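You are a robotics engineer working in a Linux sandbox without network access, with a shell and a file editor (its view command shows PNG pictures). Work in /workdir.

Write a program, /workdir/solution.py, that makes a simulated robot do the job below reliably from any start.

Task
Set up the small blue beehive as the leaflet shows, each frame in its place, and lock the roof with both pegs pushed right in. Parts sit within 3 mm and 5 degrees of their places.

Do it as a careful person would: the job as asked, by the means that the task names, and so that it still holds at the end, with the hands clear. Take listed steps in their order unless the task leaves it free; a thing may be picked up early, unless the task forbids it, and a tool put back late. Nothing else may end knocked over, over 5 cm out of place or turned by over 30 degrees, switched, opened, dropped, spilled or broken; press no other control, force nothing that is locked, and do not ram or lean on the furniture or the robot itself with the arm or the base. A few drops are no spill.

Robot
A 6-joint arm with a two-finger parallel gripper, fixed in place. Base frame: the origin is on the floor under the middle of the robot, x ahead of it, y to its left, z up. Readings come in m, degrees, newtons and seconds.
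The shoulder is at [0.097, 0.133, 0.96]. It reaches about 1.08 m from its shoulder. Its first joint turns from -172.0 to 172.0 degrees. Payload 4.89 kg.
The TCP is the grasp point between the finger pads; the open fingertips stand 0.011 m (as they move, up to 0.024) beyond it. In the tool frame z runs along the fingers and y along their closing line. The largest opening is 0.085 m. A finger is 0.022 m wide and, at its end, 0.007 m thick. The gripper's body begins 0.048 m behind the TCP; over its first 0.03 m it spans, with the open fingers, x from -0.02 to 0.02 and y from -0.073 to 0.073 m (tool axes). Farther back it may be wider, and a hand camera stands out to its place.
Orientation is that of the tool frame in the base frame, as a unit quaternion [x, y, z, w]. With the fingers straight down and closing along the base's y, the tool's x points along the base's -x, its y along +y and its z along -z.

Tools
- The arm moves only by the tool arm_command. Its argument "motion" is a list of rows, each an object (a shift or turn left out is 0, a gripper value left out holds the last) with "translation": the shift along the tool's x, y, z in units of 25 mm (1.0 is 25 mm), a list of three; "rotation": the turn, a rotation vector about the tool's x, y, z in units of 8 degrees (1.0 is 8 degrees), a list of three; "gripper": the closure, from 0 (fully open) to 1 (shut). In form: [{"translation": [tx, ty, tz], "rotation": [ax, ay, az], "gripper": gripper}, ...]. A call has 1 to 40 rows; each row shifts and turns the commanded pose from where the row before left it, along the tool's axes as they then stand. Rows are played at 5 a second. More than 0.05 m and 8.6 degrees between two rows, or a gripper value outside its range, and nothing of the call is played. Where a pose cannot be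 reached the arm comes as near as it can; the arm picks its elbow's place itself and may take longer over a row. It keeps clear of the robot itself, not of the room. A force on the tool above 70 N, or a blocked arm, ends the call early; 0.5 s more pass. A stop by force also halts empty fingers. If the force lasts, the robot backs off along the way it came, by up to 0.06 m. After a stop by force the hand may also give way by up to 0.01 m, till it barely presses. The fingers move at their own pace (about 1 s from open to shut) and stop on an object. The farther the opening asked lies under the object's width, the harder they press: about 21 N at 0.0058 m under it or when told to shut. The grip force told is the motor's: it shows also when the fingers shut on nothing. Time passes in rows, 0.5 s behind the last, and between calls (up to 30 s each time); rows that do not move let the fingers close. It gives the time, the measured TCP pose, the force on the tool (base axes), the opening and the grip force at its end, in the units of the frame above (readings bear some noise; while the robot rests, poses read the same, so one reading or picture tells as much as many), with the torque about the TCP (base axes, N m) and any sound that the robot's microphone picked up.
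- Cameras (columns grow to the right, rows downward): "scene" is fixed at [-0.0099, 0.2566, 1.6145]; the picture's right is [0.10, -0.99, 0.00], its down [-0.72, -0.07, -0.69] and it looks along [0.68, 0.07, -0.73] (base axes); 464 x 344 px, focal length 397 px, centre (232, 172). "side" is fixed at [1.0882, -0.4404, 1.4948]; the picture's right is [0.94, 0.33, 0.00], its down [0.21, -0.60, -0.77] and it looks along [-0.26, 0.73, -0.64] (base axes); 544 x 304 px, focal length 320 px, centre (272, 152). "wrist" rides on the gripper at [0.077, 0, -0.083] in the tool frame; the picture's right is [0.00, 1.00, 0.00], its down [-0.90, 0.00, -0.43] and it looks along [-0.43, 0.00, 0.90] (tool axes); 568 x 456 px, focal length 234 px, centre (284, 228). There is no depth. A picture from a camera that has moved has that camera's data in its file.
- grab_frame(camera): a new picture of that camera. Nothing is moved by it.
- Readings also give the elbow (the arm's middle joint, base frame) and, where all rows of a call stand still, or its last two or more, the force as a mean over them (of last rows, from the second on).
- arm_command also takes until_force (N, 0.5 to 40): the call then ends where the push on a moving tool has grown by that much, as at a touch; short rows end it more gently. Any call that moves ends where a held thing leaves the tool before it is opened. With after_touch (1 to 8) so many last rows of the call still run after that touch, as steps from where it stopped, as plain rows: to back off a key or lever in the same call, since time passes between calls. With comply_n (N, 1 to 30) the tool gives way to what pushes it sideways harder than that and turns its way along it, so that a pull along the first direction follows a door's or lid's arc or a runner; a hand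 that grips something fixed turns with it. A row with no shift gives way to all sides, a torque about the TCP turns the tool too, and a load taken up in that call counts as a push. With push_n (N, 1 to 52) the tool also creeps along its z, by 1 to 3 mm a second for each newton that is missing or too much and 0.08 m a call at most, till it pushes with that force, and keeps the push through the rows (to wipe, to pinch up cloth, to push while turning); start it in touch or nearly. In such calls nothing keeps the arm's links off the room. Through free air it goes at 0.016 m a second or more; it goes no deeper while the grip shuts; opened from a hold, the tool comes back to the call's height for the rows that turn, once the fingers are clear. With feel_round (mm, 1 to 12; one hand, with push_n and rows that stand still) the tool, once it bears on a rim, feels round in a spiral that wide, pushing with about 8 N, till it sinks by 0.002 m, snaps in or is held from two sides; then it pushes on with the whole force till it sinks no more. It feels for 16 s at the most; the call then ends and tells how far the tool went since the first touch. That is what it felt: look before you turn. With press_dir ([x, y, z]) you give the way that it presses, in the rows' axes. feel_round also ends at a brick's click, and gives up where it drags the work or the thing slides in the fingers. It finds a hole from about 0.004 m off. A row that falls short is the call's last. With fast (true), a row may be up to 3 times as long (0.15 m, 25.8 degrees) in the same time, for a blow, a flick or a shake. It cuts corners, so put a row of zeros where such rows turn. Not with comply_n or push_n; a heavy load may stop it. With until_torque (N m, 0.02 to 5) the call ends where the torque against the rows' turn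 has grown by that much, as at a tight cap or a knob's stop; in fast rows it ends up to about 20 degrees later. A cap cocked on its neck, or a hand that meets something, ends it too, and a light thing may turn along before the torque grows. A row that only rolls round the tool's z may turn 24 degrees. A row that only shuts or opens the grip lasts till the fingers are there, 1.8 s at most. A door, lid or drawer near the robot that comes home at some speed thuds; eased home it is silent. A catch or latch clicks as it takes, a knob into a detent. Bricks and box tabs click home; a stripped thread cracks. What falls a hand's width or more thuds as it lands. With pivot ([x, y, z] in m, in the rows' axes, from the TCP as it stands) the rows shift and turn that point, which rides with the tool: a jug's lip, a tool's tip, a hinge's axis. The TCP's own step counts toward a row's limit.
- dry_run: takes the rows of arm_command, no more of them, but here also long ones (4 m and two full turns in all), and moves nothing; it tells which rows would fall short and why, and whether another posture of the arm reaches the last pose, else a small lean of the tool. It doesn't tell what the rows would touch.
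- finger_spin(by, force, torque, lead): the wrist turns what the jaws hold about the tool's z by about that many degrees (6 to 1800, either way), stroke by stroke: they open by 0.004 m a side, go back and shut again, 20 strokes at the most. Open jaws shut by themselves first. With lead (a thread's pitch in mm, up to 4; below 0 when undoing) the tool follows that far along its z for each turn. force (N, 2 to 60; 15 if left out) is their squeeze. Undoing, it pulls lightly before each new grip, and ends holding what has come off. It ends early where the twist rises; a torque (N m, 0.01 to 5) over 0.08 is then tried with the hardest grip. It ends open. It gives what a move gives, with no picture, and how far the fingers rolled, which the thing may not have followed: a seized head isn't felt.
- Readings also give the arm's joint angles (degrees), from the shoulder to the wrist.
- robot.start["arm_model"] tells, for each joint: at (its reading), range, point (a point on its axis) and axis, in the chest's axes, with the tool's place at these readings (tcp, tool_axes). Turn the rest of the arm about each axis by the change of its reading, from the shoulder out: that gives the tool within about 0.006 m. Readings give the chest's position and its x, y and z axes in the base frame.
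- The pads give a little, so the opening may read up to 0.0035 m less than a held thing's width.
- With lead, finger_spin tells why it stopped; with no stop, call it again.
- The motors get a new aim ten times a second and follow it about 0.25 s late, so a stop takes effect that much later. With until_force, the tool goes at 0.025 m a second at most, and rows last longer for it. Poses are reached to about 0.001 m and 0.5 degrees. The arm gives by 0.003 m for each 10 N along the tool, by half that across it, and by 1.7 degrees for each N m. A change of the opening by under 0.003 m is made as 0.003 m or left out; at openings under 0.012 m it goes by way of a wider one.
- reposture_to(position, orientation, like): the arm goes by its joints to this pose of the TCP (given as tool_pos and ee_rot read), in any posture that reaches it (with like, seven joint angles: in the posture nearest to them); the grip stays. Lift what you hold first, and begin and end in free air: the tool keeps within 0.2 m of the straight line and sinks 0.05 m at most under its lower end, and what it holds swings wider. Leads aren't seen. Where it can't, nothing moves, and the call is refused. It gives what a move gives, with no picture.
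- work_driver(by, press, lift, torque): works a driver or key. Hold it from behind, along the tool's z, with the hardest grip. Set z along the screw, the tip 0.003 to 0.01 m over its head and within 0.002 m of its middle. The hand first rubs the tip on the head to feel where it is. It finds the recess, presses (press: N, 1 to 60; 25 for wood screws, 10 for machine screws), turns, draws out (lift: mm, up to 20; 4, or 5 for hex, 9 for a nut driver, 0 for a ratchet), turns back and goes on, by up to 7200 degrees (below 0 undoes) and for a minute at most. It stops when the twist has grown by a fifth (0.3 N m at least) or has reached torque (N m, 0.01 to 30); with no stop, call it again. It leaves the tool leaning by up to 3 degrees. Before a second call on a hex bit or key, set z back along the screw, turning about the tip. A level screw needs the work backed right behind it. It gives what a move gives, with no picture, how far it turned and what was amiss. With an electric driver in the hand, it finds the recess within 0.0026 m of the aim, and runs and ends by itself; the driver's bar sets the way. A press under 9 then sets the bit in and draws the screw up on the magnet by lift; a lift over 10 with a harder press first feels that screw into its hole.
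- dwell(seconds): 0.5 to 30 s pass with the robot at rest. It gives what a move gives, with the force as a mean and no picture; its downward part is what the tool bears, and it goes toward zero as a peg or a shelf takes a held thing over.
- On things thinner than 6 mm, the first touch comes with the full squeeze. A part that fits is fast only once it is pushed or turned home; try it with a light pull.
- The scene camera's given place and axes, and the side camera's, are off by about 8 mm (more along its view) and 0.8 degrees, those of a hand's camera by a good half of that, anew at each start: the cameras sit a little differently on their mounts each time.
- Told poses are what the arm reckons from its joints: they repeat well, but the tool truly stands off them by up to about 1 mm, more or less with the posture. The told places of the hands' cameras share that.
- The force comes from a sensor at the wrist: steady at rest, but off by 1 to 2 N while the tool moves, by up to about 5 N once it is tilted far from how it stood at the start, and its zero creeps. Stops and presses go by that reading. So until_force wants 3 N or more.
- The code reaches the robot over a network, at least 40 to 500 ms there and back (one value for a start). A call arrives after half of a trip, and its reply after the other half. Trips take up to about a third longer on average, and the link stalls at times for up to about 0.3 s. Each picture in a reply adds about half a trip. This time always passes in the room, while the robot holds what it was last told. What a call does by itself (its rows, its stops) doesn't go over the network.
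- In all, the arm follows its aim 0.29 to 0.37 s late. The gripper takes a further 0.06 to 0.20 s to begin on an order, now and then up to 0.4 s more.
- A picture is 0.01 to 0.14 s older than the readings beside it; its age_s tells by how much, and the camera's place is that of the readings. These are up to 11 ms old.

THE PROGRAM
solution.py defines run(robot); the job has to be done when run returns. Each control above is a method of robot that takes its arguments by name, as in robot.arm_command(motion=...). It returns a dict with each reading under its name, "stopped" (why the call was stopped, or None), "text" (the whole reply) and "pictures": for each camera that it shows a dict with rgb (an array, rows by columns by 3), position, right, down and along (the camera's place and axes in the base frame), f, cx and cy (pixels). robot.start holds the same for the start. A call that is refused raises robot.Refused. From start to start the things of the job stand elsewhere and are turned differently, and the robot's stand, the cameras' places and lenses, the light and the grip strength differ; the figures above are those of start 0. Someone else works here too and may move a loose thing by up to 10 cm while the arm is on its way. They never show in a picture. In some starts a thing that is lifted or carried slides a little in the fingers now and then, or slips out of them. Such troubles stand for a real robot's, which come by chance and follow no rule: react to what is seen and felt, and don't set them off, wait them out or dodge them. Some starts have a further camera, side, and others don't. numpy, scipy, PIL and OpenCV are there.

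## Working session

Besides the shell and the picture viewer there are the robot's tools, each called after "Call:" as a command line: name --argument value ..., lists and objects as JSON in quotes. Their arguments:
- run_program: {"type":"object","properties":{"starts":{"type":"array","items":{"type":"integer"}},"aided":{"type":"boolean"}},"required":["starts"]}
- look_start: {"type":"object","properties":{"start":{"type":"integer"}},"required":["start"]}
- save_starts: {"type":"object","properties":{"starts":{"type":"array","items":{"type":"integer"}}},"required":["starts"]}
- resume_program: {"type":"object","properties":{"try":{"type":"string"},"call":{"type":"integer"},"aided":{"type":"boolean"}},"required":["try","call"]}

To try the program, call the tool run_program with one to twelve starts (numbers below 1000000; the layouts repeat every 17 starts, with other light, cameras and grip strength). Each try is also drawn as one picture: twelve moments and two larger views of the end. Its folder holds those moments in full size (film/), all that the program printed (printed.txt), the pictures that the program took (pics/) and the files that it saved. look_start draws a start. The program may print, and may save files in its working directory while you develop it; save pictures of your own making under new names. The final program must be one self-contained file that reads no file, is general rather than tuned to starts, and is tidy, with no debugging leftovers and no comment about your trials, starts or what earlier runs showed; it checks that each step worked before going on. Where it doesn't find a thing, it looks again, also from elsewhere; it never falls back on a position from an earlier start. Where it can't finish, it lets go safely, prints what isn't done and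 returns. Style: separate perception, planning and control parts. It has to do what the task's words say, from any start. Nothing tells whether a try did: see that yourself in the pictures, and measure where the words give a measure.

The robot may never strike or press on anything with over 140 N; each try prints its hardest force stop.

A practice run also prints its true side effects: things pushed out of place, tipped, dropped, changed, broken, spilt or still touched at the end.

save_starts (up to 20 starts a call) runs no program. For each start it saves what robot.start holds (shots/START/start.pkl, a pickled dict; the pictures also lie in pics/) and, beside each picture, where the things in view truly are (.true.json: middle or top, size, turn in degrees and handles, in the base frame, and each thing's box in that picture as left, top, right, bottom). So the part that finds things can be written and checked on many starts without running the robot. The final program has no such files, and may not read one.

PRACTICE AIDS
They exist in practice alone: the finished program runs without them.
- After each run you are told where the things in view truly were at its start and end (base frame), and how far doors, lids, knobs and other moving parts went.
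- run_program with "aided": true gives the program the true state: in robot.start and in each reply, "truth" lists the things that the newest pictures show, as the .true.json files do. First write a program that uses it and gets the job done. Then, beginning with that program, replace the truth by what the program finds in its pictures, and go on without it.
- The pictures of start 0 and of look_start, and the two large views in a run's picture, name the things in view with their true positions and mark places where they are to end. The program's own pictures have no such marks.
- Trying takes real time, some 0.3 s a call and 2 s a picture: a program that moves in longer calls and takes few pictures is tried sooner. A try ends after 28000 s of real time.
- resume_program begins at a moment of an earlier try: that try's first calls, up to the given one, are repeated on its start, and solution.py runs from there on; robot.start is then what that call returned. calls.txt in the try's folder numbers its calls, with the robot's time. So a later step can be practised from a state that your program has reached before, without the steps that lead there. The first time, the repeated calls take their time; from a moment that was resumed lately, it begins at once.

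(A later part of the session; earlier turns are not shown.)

```bash
cd /workdir && cat src/e_kinematics.py src/f_clearance.py src/h_control.py
```

```text
# ======================================================================================
# Planning: reach
# ======================================================================================

DOWN = np.diag([-1.0, 1.0, -1.0, 1.0])


def hand_pose(point, heading, lean=0.0, sway=0.0):
    """The tool at a point, fingers down, its camera looking towards the heading.

    A positive lean swings the fingers towards the heading, which lowers the camera; sway tips them sideways.
    """
    return pose(point) @ turn(Z, heading) @ turn(Y, -lean) @ turn(X, sway) @ DOWN


class Kinematics:
    """The arm's measures, and its joint angles for a tool pose (elbow up, wrist not flipped)."""

    def __init__(self, start):
        model = start["arm_model"]
        chest = pose(start["chest position"], np.array(start["chest axes"]).T)
        foot, _, _, elbow, wrist, hub, _ = apply(chest, model["point"])
        tcp = apply(chest, model["tcp"])
        side = chest[:3, :3] @ model["axis"][1]
        fingers = chest[:3, :3] @ model["axis"][6]

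        def in_plane(v):
            return np.linalg.norm(v - (v @ side) * side)

        self.foot = foot
        self.upper, self.fore = in_plane(elbow - foot), in_plane(wrist - elbow)
        self.fore_offset, self.offset = (wrist - foot) @ side, (hub - foot) @ side
        self.hand = (tcp - hub) @ fingers
        self.link = np.linalg.norm(tcp - self.hand * fingers - hub)
        self.limits = np.delete(np.array(model["range"]), 2, axis=0)

    def wrist_axes(self, point, fingers):
        """The wrist's centre, the normal of the arm's plane, and the direction of the link before the wrist."""
        centre = point - self.hand * fingers
        out = centre - self.foot
        swing = np.arctan2(out[1], out[0]) - np.arcsin(min(1.0, self.offset / np.hypot(*out[:2])))
        side = np.array([-np.sin(swing), np.cos(swing), 0.0])
        return centre, side, unit(np.cross(fingers, side))

    def roll(self, tool):
        """The last joint's angle."""
        link = self.wrist_axes(tool[:3, 3], tool[:3, 2])[2]
        return np.degrees(np.arctan2(link @ tool[:3, 1], -link @ tool[:3, 0]))

    def rolled(self, point, fingers, roll):
        """The tool pose with the fingers this way and the last joint at this angle."""
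        link = self.wrist_axes(point, fingers)[2]
        return pose(point, np.column_stack([-link, np.cross(fingers, -link), fingers])) @ turn(Z, roll)

    def solve(self, tool):
        """The six joint angles and points along the arm's outer links, or None if out of reach."""
        fingers = tool[:3, 2]
        centre, side, link = self.wrist_axes(tool[:3, 3], fingers)
        ahead = np.cross(side, Z)
        hub = centre - self.link * link
        out, up = (hub - self.foot) @ ahead, (hub - self.foot)[2]
        cosine = (out ** 2 + up ** 2 - self.upper ** 2 - self.fore ** 2) / (2 * self.upper * self.fore)
        if abs(cosine) > 1:
            return None
        bend = np.arccos(cosine)
        lift = np.arctan2(out, up) - np.arctan2(self.fore * np.sin(bend), self.upper + self.fore * cosine)
        pitch = np.arctan2(link @ ahead, link[2])
        pitch += 2 * np.pi * (pitch < -np.pi / 2)
        joints = np.degrees([np.arctan2(ahead[1], ahead[0]), lift, bend, lift + bend + np.pi / 2 - pitch,
                             np.pi / 2 - np.arcsin(fingers @ side), np.radians(self.roll(tool))])
        wrist = hub - (self.offset - self.fore_offset) * side
        elbow = self.foot + self.upper * (np.sin(lift) * ahead + np.cos(lift) * Z) + self.fore_offset * side
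        links = [centre + 0.03 * fingers, centre - 0.02 * fingers, hub, hub - 0.02 * link, (hub + wrist) / 2, wrist,
                 *(wrist + share * (elbow - wrist) for share in (0.15, 0.3, 0.5, 0.75))]
        return joints, np.array(links)

    def swing(self, start, end, share):
        """A pose on the way round the robot's foot, with the last joint turning evenly and so within its range."""
        ends = np.array([start[:3, 3], end[:3, 3]]) - self.foot
        radii, angles = np.hypot(ends[:, 0], ends[:, 1]), np.arctan2(ends[:, 1], ends[:, 0])
        weights = np.array([1 - share, share])
        radius, angle = weights @ radii, weights @ angles
        point = self.foot + [radius * np.cos(angle), radius * np.sin(angle), weights @ ends[:, 2]]
        fingers = unit(sum(weight * turn(Z, np.degrees(angle - own))[:3, :3] @ tool[:3, 2]
                           for weight, own, tool in zip(weights, angles, (start, end))))
        return self.rolled(point, fingers, weights @ [self.roll(start), self.roll(end)])
# ======================================================================================
# Planning: clearance and routes
# ======================================================================================

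LINK_RADIUS = 52 * MM
NEAREST_WRIST = 0.29
TRAVEL_MARGIN = 12 * MM
STANDOFF = 0.07
LIFT = 12 * MM


@functools.cache
def hand_points(millimetres):
    """Points on the hand's surface at an opening (tool frame), and the room that each one needs round it."""
    solids = hand_solids(millimetres)
    groups = [(solid.surface(4 * MM), 0.0) for solid in solids[0:2] + solids[4:6]]
    groups += [(solid.surface(8 * MM), 4 * MM) for solid in solids[2:4] + solids[6:]]
    groups += [(MM * np.array([(0, 0, z) for z in range(-100, -190, -20)]), 43 * MM),
               (box((60, 92), (-46, 46), (-112, -76)).surface(12 * MM), 5 * MM),
               (box((30, 60), (-15, 15), (-125, -95)).surface(12 * MM), 5 * MM)]
    return (np.vstack([points for points, _ in groups]),
            np.concatenate([np.full(len(points), room) for points, room in groups]))


def clearance(points, room, bodies, enough=30 * MM):
    """The least free distance between points, each with room round it, and bodies; at most `enough`."""
    room = np.broadcast_to(room, len(points))
    least = enough
    for solids, at in bodies:
        local = apply(inverse(at), points)
        low, high = (local - room[:, None]).min(0) - least, (local + room[:, None]).max(0) + least
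        for solid in solids:
            if (solid.high > low).all() and (solid.low < high).all():
                least = min(least, (solid.distance(local) - room).min())
    return least


class Load:
    """What the hand is like on a way: its opening, and the shape that it holds with its pose in the tool frame."""

    def __init__(self, opening, shape=None, hold=None):
        self.points, self.room = hand_points(int(np.clip(round(opening / MM), 0, 85)))
        if shape is not None:
            self.points = np.vstack([self.points, apply(hold, shape.surface)])
            self.room = np.concatenate([self.room, np.zeros(len(shape.surface))])


class Leg:
    """A stretch of a route: the tool's pose as a function of the share of the way."""

    def __init__(self, along):
        self.along = along
        poses = [along(share) for share in np.linspace(0, 1, 7)]
        self.length, self.angle = 6 * np.max([gap(a, b) for a, b in zip(poses, poses[1:])], axis=0)

    def poses(self, step, turn_step):
        count = int(max(self.length / step, self.angle / turn_step)) + 1
        return [self.along(share) for share in np.linspace(0, 1, count + 1)]


def line(start, end):
    return Leg(lambda share: blend(start, end, share))


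class Planner:
    """Tells where the arm can go without touching anything, and by which way."""

    def __init__(self, start):
        self.arm = Kinematics(start)
        self.bracket = inverse(tool_pose(start)) @ camera_pose(start["pictures"]["wrist"])

    def links(self, tool):
        """Points along the arm, or None where the pose is out of easy reach or the arm would meet itself."""
        solved = self.arm.solve(tool)
        if solved is None:
            return None
        (swing, _, bend, pitch, yaw, roll), links = solved
        fine = (abs(swing) < 165 and 14 < bend < 152 and 10 < pitch < 215 and 25 < yaw < 155 and abs(roll) < 172
                and np.hypot(*(links[1] - self.arm.foot)[:2]) > NEAREST_WRIST)
        return links if fine else None

    def free(self, tool, load, bodies):
        """The free distance round the arm, the hand and its load; far below zero where it is out of reach."""
        links = self.links(tool)
        if links is None:
            return -1.0
        return clearance(np.vstack([apply(tool, load.points), links]),
                         np.concatenate([load.room, np.full(len(links), LINK_RADIUS)]), bodies)

    def passes(self, leg, load, bodies, margin, step=15 * MM):
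        poses = leg.poses(step, 6.0)
        return (all(self.links(tool) is not None for tool in poses[1:])
                and all(self.free(tool, load, bodies) >= margin for tool in poses[1:]))

    def standoff(self, tool, load, bodies, distance=STANDOFF):
        """A pose from which the hand gets to this one in a straight line, or None."""
        margin = min(3 * MM, self.free(tool, load, bodies) - 0.7 * MM)
        back = -tool[:3, 2]
        inward = -unit((tool[:3, 3] - self.arm.foot) * (1, 1, 0))
        slide = tool[:3, 0] * (inward @ tool[:3, 0])
        for way, share in itertools.product((back, Z, unit(back + 0.4 * slide)), (1.0, 0.6)):
            start = pose(share * distance * way) @ tool
            if self.passes(line(tool, start), load, bodies, margin, 7 * MM):
                return start
        return None

    def raised(self, tool, height, inward):
        out = tool.copy()
        out[2, 3] = max(tool[2, 3], height)
        out[:2, 3] -= inward * unit((tool[:3, 3] - self.arm.foot)[:2])
        return out

    def ways_up(self, tool, height, load, bodies):
        """A free way from a pose up to a height, as its corners: straight up, or partly inwards if reach is short."""
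        margin = min(TRAVEL_MARGIN / 2, self.free(tool, load, bodies) - 0.7 * MM)
        for inward, share in ((0, 0), (0.04, 0.5), (0.04, 0), (0.09, 0.5), (0.09, 0), (0.15, 0)):
            corners = [tool, self.raised(tool, tool[2, 3] + share * (height - tool[2, 3]), 0),
                       self.raised(tool, height, inward)]
            corners = [tool] + [b for a, b in zip(corners, corners[1:]) if gap(a, b)[0] > 0.1 * MM]
            if all(self.passes(line(a, b), load, bodies, margin) for a, b in zip(corners, corners[1:])):
                return corners
        return None

    def way_out(self, tool, load, bodies):
        """A pose, a short straight move from this one, where nothing hangs over the hand and its load; or None."""
        margin = min(TRAVEL_MARGIN / 2, self.free(tool, load, bodies) - 0.7 * MM)
        out = shift(z=LIFT) @ tool
        if self.free(out, load, bodies) >= margin and self.ways_up(out, out[2, 3] + 0.08, load, bodies):
            return out
        ways = [unit(turn(Z, angle)[:3, 0] + rise * Z) for rise in (3, 1.5, 0.7, 0.1) for angle in range(0, 360, 30)]
        for distance, way in itertools.product((0.015, 0.03, 0.06), ways):
            out = pose(distance * way) @ tool
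            if (self.passes(line(tool, out), load, bodies, margin, 4 * MM)
                    and self.ways_up(out, out[2, 3] + 0.08, load, bodies)):
                return out
        return None

    def arch(self, start, end, load, bodies, beneath):
        """Legs that lead up from one pose, across over the bodies and those beneath, and down to another; or None."""
        for height in min(start[2, 3], end[2, 3]) + 0.03 * np.arange(13):
            up, down = self.ways_up(start, height, load, bodies), self.ways_up(end, height, load, bodies)
            if up is None or down is None:
                continue
            across = Leg(functools.partial(self.arm.swing, up[-1], down[-1]))
            if self.passes(across, load, [*bodies, *beneath], TRAVEL_MARGIN):
                down = down[::-1]
                return [*map(line, up, up[1:]), across, *map(line, down, down[1:])]
        return None

    def route(self, start, end, load, bodies, beneath=()):
        """Legs that lead from one pose to another by a free way, or None."""
        if self.links(end) is None:
            return None
        margin = min(TRAVEL_MARGIN, *(self.free(tool, load, bodies) - 0.7 * MM for tool in (start, end)))
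        distance, angle = gap(start, end)
        if distance < 0.06 and angle < 20 and self.passes(line(start, end), load, bodies, margin, 5 * MM):
            return [line(start, end)]
        legs = self.arch(start, end, load, bodies, beneath)
        if legs is not None:
            return legs
        first, last = (self.way_out(tool, load, bodies) for tool in (start, end))
        first, last = start if first is None else first, end if last is None else last
        legs = self.arch(first, last, load, bodies, beneath)
        return legs and [line(start, first), *legs, line(last, end)]

    def viewpoints(self, point, distance, heading, lean):
        """Reachable tool poses whose camera has the point well in view, those nearest to the wish first."""
        choices = sorted(itertools.product(range(-180, 180, 15), (-20, -10, 0, 10, 20, 30, 40, 50)),
                         key=lambda choice: abs(choice[0]) / 45 + abs(choice[1]) / 15)
        sight = self.bracket[:3, :3] @ unit((0, -0.12, 1))
        for more_heading, more_lean in choices:
            if -30 <= lean + more_lean <= 45:
                tool = hand_pose(point, heading + more_heading, lean + more_lean)
                tool = tool @ pose(-self.bracket[:3, 3] - distance * sight)
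                if self.links(tool) is not None:
                    yield tool
# ======================================================================================
# Control
# ======================================================================================

ROW_SHIFT, ROW_TURN, MOST_ROWS = 0.025, 8.0, 40
AIM_SLACK = freedom(0.7, 0.35)
STILL = {"translation": [0.0, 0.0, 0.0]}
TALLEST = 125 * MM


class Mishap(Exception):
    """Something went otherwise than planned, and may be tried again."""


class DeadEnd(Exception):
    """The job cannot be finished."""


class Arm:
    """The arm and its gripper. Rows count from the pose last asked for, the aim, which the tool stands a little off."""

    def __init__(self, robot, bracket):
        self.robot = robot
        self.bracket = bracket
        self.mount = np.eye(4)
        self.aim = tool_pose(robot.start)
        self.note(robot.start)

    def note(self, reply):
        self.at = tool_pose(reply)
        self.opening = reply["gripper_width"]
        self.force = np.array(reply["force"], float)
        self.moment = np.array(reply["moment"], float)
        self.stopped = reply.get("stopped")

    def command(self, rows, **options):
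        try:
            self.note(self.robot.arm_command(motion=rows, **options))
        except self.robot.Refused as refusal:
            self.aim = self.at
            raise Mishap(f"a move was refused: {refusal}") from None

    def play(self, poses, **options):
        """Runs through the poses, a row for each, and comes to rest. Tells whether nothing stopped it."""
        path = [self.aim, *poses]
        steps = [untwist(inverse(a) @ b) for a, b in zip(path, poses)]
        rows = [{"translation": (step[:3] / ROW_SHIFT).tolist(), "rotation": (np.degrees(step[3:]) / ROW_TURN).tolist()}
                for step in steps] + [STILL] * 2
        for first in range(0, len(rows), MOST_ROWS):
            self.command(rows[first:first + MOST_ROWS], **options)
            if self.stopped:
                break
        self.aim = poses[-1]
        if self.stopped:
            self.aim = min((blend(a, b, share) for a, b in zip(path, poses) for share in np.linspace(0, 1, 6)),
                           key=lambda tool: gap(tool, self.at)[0])
        self.aim = self.at @ twist(np.clip(untwist(inverse(self.at) @ self.aim), -AIM_SLACK, AIM_SLACK))
        return not self.stopped

    def follow(self, legs, laden=False):
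        """Follows a route, easing in and out of each leg. Tells whether it got to the end."""
        step, turn_step = (0.02, 4.0) if laden else (0.03, 5.2)
        poses = []
        for leg in legs:
            shares = np.linspace(0, 1, int(max(leg.length / step, leg.angle / turn_step)) + 3)[1:]
            poses += [leg.along(share * share * (3 - 2 * share)) for share in shares]
        if not self.play(poses):
            return False
        distance, angle = gap(self.at, poses[-1])
        return distance < 4 * MM and angle < 2

    def feel(self, end, force, step=2 * MM):
        """Goes straight to a pose in short rows, unless the push on the tool grows by the force on the way."""
        return self.play(line(self.aim, end).poses(step, 1.0)[1:], until_force=force)

    def trim(self, end, axes, slack):
        """Poses are reached to a millimetre only: asks for others nearby until the tool is true along these axes."""
        for _ in range(4):
            miss = axes @ (end - self.at)[:3, 3]
            if np.linalg.norm(miss) < slack:
                break
            self.play([pose(miss @ axes) @ self.aim])

    def open(self, width):
        closure = float(np.clip(1 - width / WIDEST, 0, 1))
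        self.command([{"gripper": closure}])

    def shut(self):
        self.open(0.0)

    def look(self):
        view = View(self.robot.grab_frame(camera="wrist")["pictures"]["wrist"])
        self.at = view.told @ inverse(self.bracket)
        view.camera, view.tool, view.opening = view.told @ self.mount, self.at, self.opening
        return view


class Mover:
    """Moves the hand, and the part that it holds, by free ways among the things that are known."""

    def __init__(self, arm, planner, scene):
        self.arm, self.planner, self.scene = arm, planner, scene
        self.held, self.width, self.bumped = None, 0.0, False

    def load(self):
        return Load(self.arm.opening) if self.held is None else Load(self.width, self.held.shape, self.held.local)

    def holds(self):
        return self.held is not None and self.arm.opening > self.width - 5 * MM

    def check_hold(self):
        if self.held is not None and not self.holds():
            raise Mishap(f"the {self.held.kind} slipped out")

    def follow(self, legs):
        arrived = self.arm.follow(legs, self.held is not None)
        self.check_hold()
        if not arrived:
            raise Mishap("the arm did not get through")

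    def feel(self, tool, force, step):
        """Goes straight towards a pose until something is touched. Tells how far the tool is still from it."""
        self.bumped |= not self.arm.feel(tool, force, step)
        self.check_hold()
        return gap(self.arm.at, tool)[0]

    def reach(self, tool, force, step):
        """Goes straight to a pose, ready for a touch. Tells whether it got there. A single stop may be noise."""
        return any(self.feel(tool, force, step) < 2.5 * MM or not self.arm.stopped for _ in range(2))

    def travel(self, tool, unseen=()):
        """Goes to a pose by a free way, if possible high over the table. Tells whether there was a way."""
        bodies = [*self.scene.bodies(self.held), *unseen]
        for beneath in ([self.scene.blanket(TALLEST)], [])[self.held is not None:]:
            legs = self.planner.route(self.arm.at, tool, self.load(), bodies, beneath)
            if legs is not None:
                self.follow(legs)
                return True
        return False

    def visit(self, point, distance, heading=0, lean=-15, height=TALLEST, shows=None):
        """A view of a point, taken from above everything of this height; None if there is no place for it."""
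        unseen = [self.scene.blanket(height)]
        for tool in self.planner.viewpoints(point, distance, yaw_of(self.scene.bench) + 90 + heading, lean):
            if (self.planner.free(tool, self.load(), self.scene.bodies(self.held) + unseen) > 15 * MM
                    and (shows is None or shows((tool @ self.planner.bracket)[:3, 3])) and self.travel(tool, unseen)):
                return self.arm.look()
        return None

    def back_off(self):
        """Draws the empty hand back from what it is at."""
        start = self.planner.standoff(self.arm.at, self.load(), self.scene.bodies())
        self.follow([line(self.arm.at, self.arm.at @ shift(z=-STANDOFF / 2) if start is None else start)])

    def release(self):
        """Opens the fingers a little. Gives the part that they held."""
        part, self.held = self.held, None
        part.attach(None)
        self.arm.open(self.width + 4 * MM)
        return part
```

```bash
cd /workdir && cat src/g_grips.py
```

```text
# ======================================================================================
# Planning: the leaflet's steps, and grips for them
# ======================================================================================

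class Step:
    """A part's place in the thing that takes it, and the stops before it where the hand waits and looks.

    The stops are offsets from the place (mm). From the last one the part goes straight in.
    """

    def __init__(self, name, kind, site, place, *stops):
        self.name, self.kind, self.site, self.place = name, kind, site, place
        self.stops = [pose(MM * np.array(stop)) @ place for stop in stops]
        self.way = -unit(stops[-1])
        self.rest = place @ shift(0, -1 * MM, -1 * MM) @ turn(X, 7) if site == "roof" else place
        self.part = None

    def before(self, distance):
        """The part's pose in its site, this far before its place."""
        return pose(-distance * self.way) @ self.place

    def met_by(self, local):
        """Whether a part with this pose in the site sits in its place. How deep a peg sits is told by touch."""
        off = apply(local, SHAPES[self.kind].middle) - apply(self.rest, SHAPES[self.kind].middle)
        askew = min(gap(local @ symmetry, self.rest)[1] for symmetry in symmetries(self.kind))
        if self.kind == "peg":
            return np.linalg.norm(off * (1, 0.3, 1)) < 3 * MM and askew < 50
        return np.linalg.norm(off) < 2.5 * MM and askew < 20 and local[:3, 2] @ self.rest[:3, 2] > np.cos(np.radians(4))


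def set_down(kind, place):
    """A step that only sets a part down, at this pose over the board."""
    return Step(f"{kind} on the board", kind, "board", place, (0, 0, 25))


def leaflet():
    def place(*millimetres):
        return pose(MM * np.array(millimetres))

    frames = [("honey frame", 1), ("honey frame", 4), ("wax frame", 2), ("wax frame", 3), ("feeder", 5)]
    return [Step("gate in its guides", "gate", "hive", place(0, -72, 12), (0, -20, 40), (0, 0, 36)),
            *(Step(f"{kind} in slot {slot}", kind, "hive", place(36 * (slot - 3), 0, 110), (0, 0, 105), (0, 0, 26))
              for kind, slot in frames),
            Step("crown board on the hive", "crown board", "hive", place(0, 0, 111), (0, 0, 70), (0, 0, 14)),
            Step("cork in the round hole", "cork", "crown board", place(72, 0, 2), (0, 0, 45), (0, 0, 17)),
            Step("queen cage in the slot", "queen cage", "crown board", place(-18, 0, -29), (0, 0, 75), (0, 0, 47)),
            Step("roof on the hive", "roof", "hive", ROOF_PLACE, (0, 0, 85)),
            Step("left peg in", "peg", "roof", place(-54, -75, 11), (0, -60, 0), (0, -27, 0)),
            Step("right peg in", "peg", "roof", place(54, -75, 11), (0, -60, 0), (0, -27, 0))]


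def symmetries(kind):
    """The turns after which a part looks and fits the same."""
    if kind == "cork":
        return [turn(Z, angle) for angle in range(0, 360, 15)]
    if kind == "peg":
        return [turn(Y, angle) for angle in range(0, 360, 90)]
    return [turn(Z, angle) for angle in ((0,) if kind in ("roof", "crown board") else (0, 180))]


def rests(kind):
    """The poses in which a part can be set down on level ground."""
    tipped = {"gate": [turn(X, 90), turn(Y, 90)], "queen cage": [turn(Y, 86)], "cork": [turn(X, 90)],
              "honey frame": [turn(X, 99)], "wax frame": [turn(X, 99)], "feeder": [turn(X, 99)]}
    return [resting(SHAPES[kind], rotation) for rotation in [np.eye(4), *tipped.get(kind, ())]]


class Grip:
    """A way to hold a part: its width there (mm), and the hand's pose at the fingertips in the part's frame."""

    def __init__(self, width, tips, cost=0.0):
        self.width, self.cost = width * MM, cost
        self.tool = tips @ shift(z=-fingertip(self.width))
        self.square = self

    def swayed(self, angle):
        """This grip with the hand tipped sideways. The part may stay wedged so, or come square between the pads."""
        grip, pads = copy.copy(self), shift(z=fingertip(self.width) - 6 * MM)
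        grip.tool = self.tool @ pads @ turn(X, angle) @ inverse(pads)
        grip.width, grip.cost = self.width + abs(angle) / 8 * MM, self.cost + abs(angle) / 2
        return grip


def grip_over(width, x, lowest, heading, lean, cost=0.0):
    """A grip whose pads are centred over a spot on the part's x axis and reach down to a height."""
    tips = turn(Z, heading)[:3, 0] * 5 * np.tan(np.radians(lean)) + (x, 0, lowest + 11 * abs(np.sin(np.radians(lean))))
    return Grip(width, hand_pose(MM * tips, heading, lean), cost + abs(lean) / 20)


def grip_before(width, farthest, lowest, lean, cost):
    """A grip that leans away from a wall behind the part: its pads reach to a limit in y and down to a height."""
    tips = (0, farthest - 11 * np.cos(np.radians(lean)), lowest + 11 * np.sin(np.radians(lean)))
    return Grip(width, hand_pose(MM * np.array(tips), 90, lean), cost)


@functools.cache
def grips(kind):
    """The ways to hold a part of this kind for putting it in its place."""
    if kind == "gate":
        return [grip_before(48, 3, 32, lean, abs(lean - 20) / 10) for lean in (15, 20, 25)]
    if kind == "crown board":
        return [grip_over(20, 23, 14, heading, lean, 2 * abs(np.cos(np.radians(heading))))
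                for heading in range(0, 360, 30) for lean in (0, 10)]
    if kind == "cork":
        return [grip_over(28, 0, 11.5, heading, lean, abs(heading - 90) / 90)
                for heading in (30, 60, 90, 120, 150) for lean in (0, 10)]
    if kind == "queen cage":
        standing = [grip_over(width, 0, 43, heading, lean)
                    for width, heading in ((16, 90), (16, 270), (36, 0), (36, 180)) for lean in (0, 10, 20)]
        return standing + [Grip(36, hand_pose(MM * np.array((-1.5, 0, 46.5)), heading, lean), 3)
                           for heading, lean in ((0, 45), (180, -45))]
    if kind == "roof":
        return [grip_over(16, 0, 102, heading, lean) for heading in (0, 180) for lean in (0, 10, -10, 20, -20)]
    if kind == "peg":
        return [grip_before(16, -3.5, -6.5, lean, abs(lean - 25) / 10) for lean in (20, 25, 30)]
    return [grip_over(22, 0, -8, 90, lean) for lean in (0, 10)]


STEEP = -0.55
SWAYS = [(0,), (6, -6, 12, -12)]
PEG_PUSH = grip_before(0, -24, -9.3, 25, 0)
PAD = MM * np.array([(x, 0, -z) for x in range(-10, 11, 2) for z in range(1, 30, 2)])


def pinch_boxes(kind):
    """Boxes within a part (mm) whose opposite faces can be pinched, each with the axes across which they can."""
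    if kind == "gate":
        return [(((-24, 24), (-4, 4), (0, 52)), (X, Y, Z))]
    if kind == "queen cage":
        return [(((-8, 8), (-18, 18), (40, 54)), (X, Y)), (((-6.5, 6.5), (-15, 15), (0, 40)), (Y,)),
                (((-6.5, 6.5), (-15, 15), (0, 54)), (Z,))]
    if kind == "cork":
        return [(((-14, 14), (-12, 12), (9, 23)), (X,)), (((-10, 10), (-10, 10), (0, 23)), (Z,))]
    if kind == "peg":
        return [(((-8, 8), (-24, 0), (-8, 8)), (X,))]
    if kind in ("roof", "crown board"):
        return []
    body = (-11, 11) if kind == "feeder" else (-9, 9)
    return [(((-11, 11), (-60, 60), (-18, 0)), (X,)), (((-11, 11), (30, 60), (-18, 0)), (X,)),
            ((body, (28, 48), (-85, -13)), (X,)), ((body, (-48, 48), (-85, -65)), (X,)),
            (((-11, 11), (48, 60), (-12, 0)), (Z,))]


def pinch(shape, limits, axis, angle, margin):
    """A grip on a box within a part: as near the part's middle as it can be while the pads stay short of the box's
    far sides. None if too little of the pads would bear, or if the hand would meet the part."""
    low, high = MM * np.array(limits, float).T
    width, across = abs((high - low) @ axis), np.roll(axis, 1)
    anchor = np.where(axis, (low + high) / 2, np.clip(shape.middle, low, high))
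    tips = pose(anchor, np.column_stack([across, axis, np.cross(across, axis)])) @ turn(Y, angle) @ shift(z=7 * MM)
    ahead = np.sign(tips[:3, 2].round(3))
    reach = (ahead * apply(tips, MM * np.array([(-11, 0, 0), (11, 0, 0)]))).max(0)
    tips[:3, 3] -= ahead * np.maximum(reach - np.where(ahead > 0, high, -low) + margin, 0)
    pad = apply(tips, PAD)
    bearing = pad[((pad > low) & (pad < high)).all(1)]
    if len(bearing) < 10:
        return None
    grip = Grip(width / MM, tips, 20 / len(bearing) + np.linalg.norm(bearing.mean(0) - shape.middle) / (30 * MM))
    hand = hand_points(round(width / MM) + 6)[0]
    return grip if clearance(apply(grip.tool, hand), 0, [(shape.solids, np.eye(4))]) > 2 * MM else None


@functools.cache
def moving_grips(kind):
    """All grips that are good enough to move a part to a better spot, or to turn it over."""
    found = [pinch(SHAPES[kind], limits, sign * axis, angle, margin * MM) for limits, axes in pinch_boxes(kind)
             for axis, sign, angle, margin in itertools.product(axes, (1, -1), range(5, 360, 10), (1.3, 3))]
    return grips(kind) + [grip for grip in found if grip]


def swayed(choices, angles):
    return [grip.swayed(angle) for grip in choices for angle in angles]


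class Taking:
    """How to take a part: the turn that renames its sides, the grip, and the hand's opening as it comes."""

    def __init__(self, symmetry, grip, opening, cost):
        self.symmetry, self.grip, self.opening, self.cost = symmetry, grip, opening, cost


class Handling:
    """Chooses grips that suit both where a part lies and where it is to go. `failed` lists tool poses to shun."""

    def __init__(self, planner, scene):
        self.planner, self.scene = planner, scene
        self.failed = []

    def strain(self, tool):
        """A cost for poses near the ends of the arm's range."""
        (_, _, bend, _, _, roll), _ = self.planner.arm.solve(tool)
        return (roll / 150) ** 4 + 2 * ramp(bend, 35, 14)

    def failures(self, tool, distance=6 * MM, angle=8):
        return sum(np.all(np.less(gap(tool, other), (distance, angle))) for other in self.failed)

    def release_gap(self, tool, width, way, bodies, margin=0.8 * MM):
        """How far before this pose the hand has to let go for its opening fingers to stay clear; None if too far."""
        load = Load(width + 4 * MM)
        for distance in MM * np.arange(0, 21):
            if self.planner.free(pose(-distance * way) @ tool, load, bodies) >= margin:
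                return distance
        return None

    def takings(self, kind, at, choices, bodies):
        """Ways to take a part with these grips, each given with a cost: one way for each grip, the best first."""
        options = []
        for symmetry, (grip, cost) in itertools.product(symmetries(kind), choices):
            tool = at @ symmetry @ grip.tool
            if tool[2, 2] < STEEP and self.planner.links(tool) is not None and self.failures(tool) < 2:
                total = cost + grip.cost + self.strain(tool) + 1 + tool[2, 2] + 3 * self.failures(tool)
                options += [Taking(symmetry, grip, min(WIDEST, grip.width + spare * MM), total + more)
                            for spare, more in ((14, 0), (9, 0.5), (6, 1.5))]
        offered = set()
        for option in sorted(options, key=lambda option: option.cost):
            tool, load = at @ option.symmetry @ option.grip.tool, Load(option.opening)
            if (option.grip not in offered and self.planner.free(tool, load, bodies) >= 0.8 * MM
                    and self.planner.standoff(tool, load, bodies) is not None):
                offered.add(option.grip)
                yield option

    def placing(self, tool, width, step, bodies):
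        """The cost of bringing a part to a step's place with the tool at this pose in its frame; None if it cannot."""
        site = self.scene.parts(step.site)[0].at
        last, first = site @ step.place @ tool, site @ step.stops[0] @ tool
        if last[2, 2] > STEEP or self.planner.links(last) is None or self.planner.links(first) is None:
            return None
        if step.site == "board":
            return self.strain(last) if self.planner.free(last, Load(width + 4 * MM), bodies) > 0.8 * MM else None
        early = self.release_gap(last, width, site[:3, :3] @ step.way, bodies)
        return None if early is None else self.strain(last) + early / (5 * MM)

    def spots(self, part):
        """Steps that set a part down on a free stretch of the board, in each way that it can rest."""
        board = self.scene.parts("board")[0]
        others, found = self.scene.occluders(part, board), []
        for rest, yaw in itertools.product(rests(part.kind), range(0, 360, 45)):
            centred = pose(-apply(rest, part.shape.middle) * (1, 1, 0)) @ rest
            places = (flat_pose(x * MM, -110 * MM, 0, yaw) @ centred for x in (60, 0, 120, -60, 180, -120, -180, -240))
            free = (place for place in places
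                    if clearance(apply(board.at @ place, part.shape.surface), 0, others) > 22 * MM)
            found += [set_down(part.kind, place) for place in itertools.islice(free, 1)]
        return found

    def hop(self, takings, onward, bodies):
        """The best of the takings with which the part can be set down on one of these spots, given with their costs."""
        options = [(taking.cost + cost, taking, spot) for cost, spot in onward for taking in takings]
        for _, taking, spot in sorted(options, key=lambda option: option[0]):
            if self.placing(taking.grip.tool, taking.grip.width, spot, bodies) is not None:
                return taking, spot
        return None

    def movings(self, part, at, sways=(0,)):
        """All ways to take a part that has this pose, with grips that are good enough to move it."""
        choices = [(grip, 0) for grip in swayed(moving_grips(part.kind), sways)]
        return list(self.takings(part.kind, at, choices, self.scene.bodies(part)))

    def plan(self, part, step):
        """How to take a part, and the step to take it to: its own if a grip suits both ends, else a spot on the board
        from which it gets there with one or two new grips. None if there is no way."""
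        bodies, board = self.scene.bodies(part), self.scene.parts("board")[0].at

        @functools.cache
        def suitable(sways):
            choices = [(grip, self.placing(grip.tool, grip.width, step, bodies))
                       for grip in swayed(grips(part.kind), sways)]
            return [(grip, cost) for grip, cost in choices if cost is not None]

        def direct(at, sways=(0,)):
            return next(self.takings(part.kind, at, suitable(sways), bodies), None)

        for sways in SWAYS:
            if taking := direct(part.at, sways):
                return taking, step
            takings, spots = self.movings(part, part.at, sways), self.spots(part)
            last = [(taking.cost, spot) for spot in spots if (taking := direct(board @ spot.place))]
            if found := self.hop(takings, last, bodies):
                return found
            for spot in spots:
                found = self.hop(takings, [(0, spot)], bodies)
                if found and self.hop(self.movings(part, board @ spot.place), last, bodies):
                    return found
        return None

    def plan_aside(self, part):
        """How to take a part that is badly placed, and any spot on the board for it, best upright; or None."""
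        spots = [(10 * (1 - spot.place[2, 2]), spot) for spot in self.spots(part)]
        plans = (self.hop(self.movings(part, part.at, sways), spots, self.scene.bodies(part)) for sways in SWAYS)
        return next(filter(None, plans), None)

    def blocker(self, part, step):
        """A loose part that lies so near to this one that the hand cannot get at it, and can be moved; or None."""
        surface = apply(part.at, part.shape.surface)
        near = [other for other in self.scene.loose()
                if other is not part and clearance(surface, 0, [(other.shape.solids, other.at)]) < 18 * MM]
        if near and self.plan(part, step) is None:
            return next(filter(self.plan_aside, near), None)
        return None
```

```bash
cd /workdir && cat src/i_job.py
```

```text
# ======================================================================================
# The job: looking for things
# ======================================================================================

HIVE_SIGHTS = [((0, 0, 116), 0.2, 0, -15), ((0, 0, 116), 0.2, -60, 5), ((0, 0, 116), 0.2, -130, -10),
               ((0, -40, 90), 0.25, 0, 25), ((0, 0, 116), 0.2, 60, 5), ((0, 0, 116), 0.2, 130, -10)]
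SURVEY = [(-350, 70, 60), (-200, 70, 60), (-330, -120, 0), (-120, -120, 0), (80, -120, 0), (260, -120, 0),
          (420, -100, 0), (350, 70, 60), (200, 90, 60)]
SEARCH = [(x, y, 50) for x in span(440, 220) for y in (-140, 90)]
ROUND_SIGHTS = [((0, 0), 0), ((-60, 40), 70), ((60, 40), -70), ((0, -80), 0), ((0, 70), 150)]
HIGHEST = 205 * MM


class Scout:
    """Takes the hand camera round to find things, and keeps the scene up to date."""

    def __init__(self, mover, start):
        self.mover, self.start = mover, start
        self.arm, self.planner, self.scene = mover.arm, mover.planner, mover.scene

    def room_views(self):
        """Pictures of the room: those of the start first, then new ones from high up all round the robot."""
        top = tool_pose(self.start)
        for name, picture in self.start["pictures"].items():
            yield View(picture, top, self.start["gripper_width"]) if name == "wrist" else View(picture)
        below = [([box((-2000, 2000), (-2000, 2000), (-500, -30))], pose(top[:3, 3]))]
        for bearing in (0, 40, -40, 80, -80):
            point = self.planner.arm.foot * (1, 1, 0) + apply(turn(Z, bearing), (0.5, 0, top[2, 3] + 0.1))
            legs = self.planner.route(self.arm.at, hand_pose(point, bearing), self.mover.load(), [], below)
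            if legs is not None:
                self.mover.follow(legs)
                yield self.arm.look()

    def find_hive(self):
        """Finds the hive, and with it the hand camera's true place. Gives the views taken of it."""
        for room in self.room_views():
            for rough in spot_hive(room, self.start["tool_pos"][2]):
                away = rough[:3, 1] @ (rough[:3, 3] - self.planner.arm.foot) > 0
                self.scene.begin(rough @ turn(Z, 0 if away else 180))
                view = self.mover.visit(apply(rough, (0, 0, 116 * MM)), 0.36, lean=-10, height=HIGHEST)
                found = view and sight_hive(view, self.scene.bench)
                if not found or not found.good(0.6):
                    continue
                self.scene.begin(found.at)
                views = [view, *filter(None, (self.mover.visit(apply(found.at, MM * np.array(point)), *sight)
                                              for point, *sight in HIVE_SIGHTS))]
                found, mount = calibrate(views, found.at)
                if found.good(0.6):
                    self.scene.begin(found.at)
                    self.arm.mount = mount
                    return views
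        raise DeadEnd("the hive was not found")

    def survey(self):
        """Finds the hive, looks over the whole board and takes stock of the parts."""
        views = self.find_hive()
        views += filter(None, (self.mover.visit(apply(self.scene.bench, MM * np.array(spot)), 0.29) for spot in SURVEY))
        self.scene.add_board(views)
        self.scene.add_parts(views)
        for kind in self.scene.missing():
            self.search(kind, self.scene.hive.middle)
        self.scene.add_stands(views)

    def inspect(self, point):
        """Close views of a point from three sides."""
        return list(filter(None, (self.mover.visit(point, 0.21, heading, lean, 50 * MM)
                                  for heading, lean in ((0, 20), (70, 5), (-70, 5)))))

    def view_side(self, at, marks, least):
        """A view of marks on the side of a part that faces along its -y, if there is one so square on."""
        marks, bodies, ahead = apply(at, marks), self.scene.occluders(), at[:3, 1]

        def shows(eye):
            return np.mean((unit(marks - eye) @ ahead) * ~hidden(eye, marks, bodies)) > least

        heading = np.degrees(np.arctan2(ahead[1], ahead[0])) - yaw_of(self.scene.bench) - 90
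        return self.mover.visit(marks.mean(0), 0.27, heading, 20, shows=shows)

    def confirm(self, part, views=()):
        """Looks closely at a loose part and fits it anew. If it is not there, it is forgotten."""
        views = [*views, *self.inspect(part.middle)]
        if part.kind == "gate":
            face = part.shape.points[part.shape.points[:, 1] < -3 * MM]
            sides = (self.view_side(part.at @ turn(Z, angle), face, least)
                     for least, angle in itertools.product((0.6, 0.4), (0, 180)))
            views += itertools.islice(filter(None, sides), 1)
        if not self.scene.refit(part, views):
            self.scene.things.remove(part)

    def look_round(self, point, turned):
        """Looks at a point from all round, and takes note of the parts that have left it or come there."""
        point = apply(self.scene.bench, (*apply(inverse(self.scene.bench), point)[:2], 50 * MM))
        views = list(filter(None, (self.mover.visit(point + self.scene.bench[:3, :2] @ offset * MM, 0.32,
                                                    heading + turned, height=HIGHEST)
                                   for offset, heading in ROUND_SIGHTS)))
        for part in self.scene.loose():
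            if any(self.scene.gone(part, view) for view in views[:1]) and self.scene.track(part, views) is False:
                self.scene.things.remove(part)
        for kind in self.scene.missing() if len(views) > 2 else ():
            part = self.scene.stray(kind, views, point)
            if part is not None:
                self.scene.things.append(part)
                self.confirm(part, views)

    def search(self, kind, near, turns=(0,)):
        """Looks for the missing parts of a kind round a point, then all over the table, the nearest spots first."""
        spots = sorted(apply(self.scene.bench, MM * np.array(SEARCH)), key=lambda spot: np.linalg.norm(spot - near))
        for turned, spot in itertools.product(turns, [near, *spots]):
            if kind in self.scene.missing():
                self.look_round(spot, turned)

    def lose(self, part):
        """Forgets where a part is, and looks for it again."""
        if part in self.scene.things:
            self.scene.things.remove(part)
        self.search(part.kind, part.middle)

    def examine(self, part):
        """Makes sure of where a loose part is, and looks for it if it is not there."""
        self.confirm(part)
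        self.search(part.kind, part.middle)

    def view_front(self, at, least):
        """A view of the side of the roof that is its front if it has this pose."""
        return self.view_side(at, ROOF_FRONT.points[::3], least)

    def orient_roof(self, roof):
        """Finds out which long side of the roof is its front, from the holes and the number on it."""
        for least, angle in itertools.product((0.55, 0.4, 0.25), (0, 180)):
            view = self.view_front(roof.at @ turn(Z, angle), least)
            if view is None:
                continue
            if not self.scene.track(roof, [view]):
                self.examine(roof)
                raise Mishap("the roof is not where it was")
            found = check(ROOF_FRONT, [view], roof.at @ turn(Z, angle), self.scene.occluders(roof))
            if found.count >= 30 and not 0.3 < found.support < 0.5:
                roof.at = roof.at @ turn(Z, angle if found.support > 0.4 else angle + 180)
                return

    def track_site(self, step, views):
        """Fits the thing that takes a step's part, and the thing that this sits on."""
        site = self.scene.parts(step.site)[0]
        for thing in (site.base, site) if step.site != "board" else ():
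            if thing is not None:
                self.scene.track(thing, views)

    def check_hive(self):
        """Takes close views of the hive and fits it anew, also if it has been pushed aside. Gives the views."""
        hive = self.scene.hive
        views = self.inspect(apply(hive.at, HIVE.top))
        if self.scene.track(hive, views) is False:
            moved = settle(HIVE, views, hive.at, 100, 30, RESTING, self.scene.occluders(hive))
            if moved.good(0.65, 200):
                hive.at = moved.at
        return views

    def sits(self, part, step, views):
        """Whether the views show a part in its place; None if it is out of sight."""
        site = self.scene.parts(step.site)[0]
        guesses = [site.at @ pose(-MM * short * step.way) @ step.rest for short in (0, 5, 10, 16)]
        seen = self.scene.track_placed(part, views, guesses)
        return seen and bool(step.met_by(inverse(site.at) @ part.at))

    def displaced(self, step, views):
        """Whether the views show clearly that a step's part no longer sits in its place."""
        seated = fit(step.part.shape, views, step.part.at, SEATED, bodies=self.scene.occluders(step.part))
        return seated.count >= 60 and seated.support < 0.6 and self.sits(step.part, step, views) is False


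# ======================================================================================
# The job: taking parts and putting them in
# ======================================================================================

NUDGES = [(0, 0, 0), (0, 0, 0), (1, 0, 0), (-1, 0, 0), (0, 1, 0), (0, -1, 0), (0, 0, 1), (0, 0, -1),
          (2, 0, 0), (-2, 0, 0)]


class Fitter:
    """Takes parts and puts them in their places, checking each move by sight and by touch."""

    def __init__(self, mover, scout):
        self.mover, self.scout = mover, scout
        self.arm, self.planner, self.scene = mover.arm, mover.planner, mover.scene
        self.handling = Handling(self.planner, self.scene)
        self.gripped, self.wedged, self.origin, self.trail = None, False, None, []

    def review(self, part):
        """Looks at a part and what lies round it. Whatever has left its place is looked for again."""
        view = self.arm.look()
        lost = [part] if self.scene.track(part, [view]) is False else [
            thing for thing in self.scene.loose()
            if thing is not part and np.linalg.norm(thing.middle - part.middle) < 0.2 and self.scene.gone(thing, view)]
        if lost:
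            self.mover.back_off()
            self.scout.lose(lost[0])
            raise Mishap(f"the {lost[0].kind} is not where it was")

    def come_to(self, part, step):
        """Brings the open hand before a part. Gives the way to take it and the step that the grip is for."""
        for _ in range(3):
            plan = (step and self.handling.plan(part, step)) or self.handling.plan_aside(part)
            if plan is None:
                break
            taking, target = plan
            planned = part.at = part.at @ taking.symmetry
            before = self.planner.standoff(planned @ taking.grip.tool, Load(taking.opening), self.scene.bodies(part))
            if not self.mover.travel(before):
                self.handling.failed.append(planned @ taking.grip.tool)
                continue
            self.arm.open(taking.opening)
            self.review(part)
            if part.kind == "cork":
                part.at = min((part.at @ turn(Z, angle) for angle in span(30, 1)), key=lambda at: gap(at, planned)[1])
            distance, angle = gap(planned @ taking.grip.tool, part.at @ taking.grip.tool)
            if distance < 4 * MM and angle < 5:
                self.mover.follow([line(self.arm.at, part.at @ inverse(planned) @ self.arm.at)])
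                return taking, target
        self.handling.failed.append(pose(part.middle))
        self.scout.examine(part)
        raise Mishap(f"the hand cannot get at the {part.kind}")

    def close_in(self, part, taking):
        """Puts the fingers round a part and shuts them. Tells what went wrong, if anything."""
        for _ in range(2):
            aim = part.at @ taking.grip.tool
            if not self.mover.reach(aim, 5, 4 * MM):
                return f"the fingers met something at the {part.kind}"
            self.review(part)
            if gap(aim, part.at @ taking.grip.tool)[0] > 3 * MM:
                return f"the {part.kind} is not quite where it was"
            if gap(self.arm.at, part.at @ taking.grip.tool)[0] < 1.2 * MM:
                break
        self.arm.shut()
        if not -5 * MM < self.arm.opening - taking.grip.width < 2.5 * MM:
            self.arm.open(taking.opening)
            return f"the grip on the {part.kind} failed"
        return None

    def take(self, part, step):
        """Takes a part and lifts it a little. Gives the step that the grip is for."""
        taking, target = self.come_to(part, step)
        trouble = self.close_in(part, taking)
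        if trouble:
            self.handling.failed.append(part.at @ taking.grip.tool)
            self.mover.back_off()
            self.scout.examine(part)
            raise Mishap(trouble)
        off = untwist(inverse(part.at @ taking.grip.tool) @ self.arm.at) * (1, 0, 1, 0, 1, 0)
        self.origin, self.trail = part.at, []
        square = taking.grip.square
        self.wedged = self.arm.opening > square.width + 0.4 * MM
        self.mover.held, self.mover.width, self.mover.bumped = part, max(square.width, self.arm.opening), False
        part.base, part.local = self.arm, inverse((taking.grip if self.wedged else square).tool @ twist(off))
        self.gripped = part.local
        out = self.planner.way_out(self.arm.at, self.mover.load(), self.scene.bodies(part))
        self.mover.feel(shift(z=LIFT) @ self.arm.at if out is None else out, 14, 3 * MM)
        return target

    def tool_for(self, step, local):
        """Where the tool is when the held part has this pose in the step's site."""
        return self.scene.site(step) @ local @ inverse(self.mover.held.local)

    def line_up(self, step, stop):
        """Holds the part at a stop before its place, by what the camera sees of both."""
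        for _ in range(3):
            aim = self.tool_for(step, stop)
            if gap(self.arm.aim, aim)[0] > 1 * MM and not self.mover.reach(aim, 8, 5 * MM):
                raise Mishap(f"the {step.kind} met something on its way")
            view = self.arm.look()
            self.gripped = self.scene.track_held(self.mover.held, view, self.gripped, self.wedged, self.mover.bumped)
            self.scout.track_site(step, [view])
            if gap(aim, self.tool_for(step, stop))[0] < 2 * MM:
                break

    def slide_in(self, step, ahead, aside, twisted):
        """One go at moving the part from the last stop into its place, nudged by so many millimetres off the true
        line. It goes on until it is felt to arrive, or as far as the fingers can. Tells whether it got there."""
        part, side, last_stop = self.mover.held, self.arm.at[:3, 1], self.tool_for(step, step.stops[-1])
        way = self.scene.site(step)[:3, :3] @ step.way
        early = self.handling.release_gap(self.tool_for(step, step.place), self.mover.width, way,
                                          self.scene.bodies(part))
        if early is None:
            early = self.handling.release_gap(self.tool_for(step, step.place), self.mover.width, way,
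                                              self.scene.bodies(part), -0.7 * MM)
        if early is None:
            raise Mishap(f"the {step.kind} has shifted too far in the fingers")
        middle, across = pose(part.middle), np.array([unit(np.cross(side, way)), side])
        spin = turn(way, np.degrees(twisted * 1.5 * MM / max(part.shape.radius, 0.05)))
        start = pose(MM * np.array([ahead, aside]) @ across) @ middle @ spin @ inverse(middle) @ last_stop
        self.mover.feel(start, 8, 3 * MM)
        self.arm.trim(start, across, 0.55 * MM)
        end = self.tool_for(step, step.before(early))
        depth = (end - self.arm.at)[:3, 3] @ way + (0 if early else 6 * MM)
        self.mover.feel(pose(depth * way) @ self.arm.aim, 6 if step.site == "roof" else 4, 1.5 * MM)
        if (end - self.arm.at)[:3, 3] @ way > (6 * MM if step.site == "board" else 2.2 * MM):
            self.mover.follow([line(self.arm.at, last_stop)])
            return False
        if early:
            self.arm.trim(end, across[1:], 0.4 * MM)
        return True

    def put_in(self, step):
        """Brings the held part into its place, as far as the fingers can go with it."""
        if not self.mover.travel(self.tool_for(step, step.stops[0])):
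            raise Mishap(f"there is no way for the {step.kind}")
        for stop in step.stops:
            self.line_up(step, stop)
            self.trail.append(self.arm.at)
        for number, nudge in enumerate(NUDGES):
            if number:
                self.line_up(step, step.stops[-1])
            if self.slide_in(step, *nudge):
                return
        raise Mishap(f"the {step.kind} does not go in")

    def let_go(self, step):
        """Lets go of the part where the step has brought it, and draws back. Gives the part if it sits in its place."""
        part, site = self.mover.release(), self.scene.parts(step.site)[0]
        part.at = site.at @ step.rest
        self.mover.back_off()
        views = [self.arm.look()]
        if step.site == "board":
            if not self.scene.track(part, views):
                self.scout.examine(part)
            return None
        part.attach(site)
        if part.kind == "roof":
            views += filter(None, [self.scout.view_front(part.at, 0.4)])
        self.scout.track_site(step, views)
        if not self.scout.sits(part, step, views):
            views += self.scout.inspect(apply(part.at, part.shape.top))
            self.scout.track_site(step, views)
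            if not self.scout.sits(part, step, views):
                part.attach(None)
                self.scout.examine(part)
                raise Mishap(f"the {part.kind} does not sit right")
        if part.kind == "roof" and check(ROOF_FRONT, views, part.at).support < 0.3:
            part.attach(None)
            part.at = part.at @ turn(Z, 180)
            raise Mishap("the roof is on back to front")
        return part

    def move(self, part, step):
        """Takes a part towards a step's place, or without a step out of the way. Gives it once it sits in its place."""
        target = self.take(part, step)
        self.put_in(target)
        return self.let_go(target)

    def put_back(self):
        """Sets the held part down: on a free stretch of the board, or where it was taken from."""
        part, bodies = self.mover.held, self.scene.bodies(self.mover.held)
        while self.trail:
            self.mover.feel(self.trail.pop(), 15, 5 * MM)
        back = [set_down(part.kind, inverse(self.scene.parts("board")[0].at) @ self.origin)]
        spots = [(self.handling.placing(inverse(part.local), self.mover.width, spot, bodies), spot)
                 for spot in self.handling.spots(part)]
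        spots = [spot for _, spot in sorted((pair for pair in spots if pair[0] is not None), key=lambda pair: pair[0])]
        for spot in back + spots if self.origin[2, 2] > 0.999 and part.kind != "gate" else spots + back:
            if self.mover.travel(self.tool_for(spot, spot.stops[0])):
                self.put_in(spot)
                self.let_go(spot)
                return

    def empty_hand(self):
        """After a mishap: puts back what is still held, and looks for what has slipped out."""
        try:
            if self.mover.holds():
                self.handling.failed.append(self.origin @ inverse(self.gripped))
                self.put_back()
        except Mishap as mishap:
            print(f"while putting it back: {mishap}")
        if self.mover.holds():
            self.arm.feel(shift(z=-self.arm.at[2, 3] + self.scene.bench[2, 3]) @ self.arm.at, 4, 4 * MM)
        if self.mover.held is not None:
            part = self.mover.release()
            self.scene.things.remove(part)
            self.mover.back_off()
            self.scout.lose(part)

    def push_home(self, step):
        """Pushes a peg right in with the shut fingers. Tells whether it was felt to be in."""
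        def tool(distance):
            return self.scene.parts("roof")[0].at @ step.before(distance) @ PEG_PUSH.tool

        self.arm.shut()
        if not self.mover.travel(tool(25 * MM)):
            raise Mishap("there is no way to the peg")
        self.scout.track_site(step, [self.arm.look()])
        self.mover.feel(tool(-3 * MM), 4, 1.5 * MM)
        short = (tool(0) - self.arm.at)[:3, 3] @ self.scene.parts("roof")[0].at[:3, 1]
        self.mover.follow([line(self.arm.at, tool(25 * MM))])
        return short < 2.5 * MM


# ======================================================================================
# The job: the leaflet's steps in their order
# ======================================================================================

MOST_MISHAPS, MOST_GOES = 7, 14
SETBACKS = (Mishap, ValueError, LookupError, cv2.error)  # the others: views that show too little to work with


class Job:
    def __init__(self, robot):
        planner, self.scene = Planner(robot.start), Scene()
        self.mover = Mover(Arm(robot, planner.bracket), planner, self.scene)
        self.scout = Scout(self.mover, robot.start)
        self.fitter = Fitter(self.mover, self.scout)
        self.steps, self.locked = leaflet(), False
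        self.goes, self.mishaps = collections.Counter(), collections.Counter()

    def choose(self, step):
        """The loose part for a step. Of two alike, it is the one that has given less trouble, else the nearer one."""
        self.scout.search(step.kind, self.scene.hive.middle, (35, -35))
        if step.kind in self.scene.missing():
            raise DeadEnd(f"the {step.kind} was not found")
        return min((part for part in self.scene.loose() if part.kind == step.kind),
                   key=lambda part: self.fitter.handling.failures(pose(part.middle), 60 * MM, 181)
                   + np.linalg.norm(part.middle - self.scene.hive.middle))

    def found_in_place(self, step):
        """A loose part that has come to sit in the step's place already, or None."""
        site = self.scene.parts(step.site)[0]
        for part in self.scene.loose():
            if part.kind == step.kind and step.met_by(inverse(site.at) @ part.at):
                part.attach(site)
                return part
        return None

    def recheck(self, steps, views):
        """Makes sure that the parts of these steps still sit in their places; else they are to be done again."""
        for step in steps:
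            if self.scout.displaced(step, views):
                part, step.part = step.part, None
                part.attach(None)
                self.scout.examine(part)
                step.part = self.found_in_place(step)
        if any(step.part is None for step in steps):
            raise Mishap("an earlier part has left its place")

    def carry_out(self, step):
        """One go at a step. Before the crown board or the roof covers other parts, those are checked once more."""
        covered = {"crown board": self.steps[:6], "roof": self.steps[6:9]}.get(step.kind)
        if covered:
            self.recheck(covered, self.scout.check_hive())
        elif self.mishaps[step.name] > 1 and step.site == "hive":
            self.scout.check_hive()
        part = self.choose(step)
        if part.kind == "roof":
            self.scout.orient_roof(part)
        step.part = self.found_in_place(step)
        if step.part is not None:
            return
        if blocker := self.fitter.handling.blocker(part, step):
            self.fitter.move(blocker, None)
        else:
            step.part = self.fitter.move(part, step)

    def lock(self):
        """Pushes both pegs right in, and looks at the finished hive once more."""
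        for step in self.steps[-2:]:
            if not any(self.fitter.push_home(step) for _ in range(3)):
                raise Mishap(f"{step.name}: it does not go right in")
        roof = self.scene.parts("roof")[0]
        views = list(filter(None, [self.mover.visit(apply(roof.at, (0, -75 * MM, 0)), 0.25, 0, 25)]))
        self.scout.track_site(self.steps[-1], views)
        self.recheck(self.steps[-2:], views)
        self.locked = True

    def next_task(self):
        """The name of what is to be done next, and the call that has a go at it."""
        if not self.scene.parts("board"):
            return "taking stock", self.scout.survey
        for step in self.steps:
            if step.part is None:
                return step.name, functools.partial(self.carry_out, step)
        return "pegs pushed right in", self.lock

    def work(self):
        while not self.locked:
            name, task = self.next_task()
            self.goes[name] += 1
            if self.goes[name] > MOST_GOES or self.mishaps[name] > MOST_MISHAPS:
                raise DeadEnd(f"too many tries at: {name}")
            try:
                self.fitter.empty_hand()
                task()
            except SETBACKS as setback:
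                print(f"{name}: {setback}")
                self.mishaps[name] += 1

    def run(self):
        try:
            self.work()
            print("the hive is set up and locked")
        except DeadEnd as trouble:
            undone = [step.name for step in self.steps if step.part is None]
            print(f"gave up ({trouble}); not done: {', '.join([*undone, 'pegs pushed right in'])}")
        with contextlib.suppress(*SETBACKS):
            self.fitter.empty_hand()
            if self.scene.hive is not None:
                self.mover.visit(self.scene.hive.middle, 0.4, lean=10)


def run(robot):
    Job(robot).run()
```

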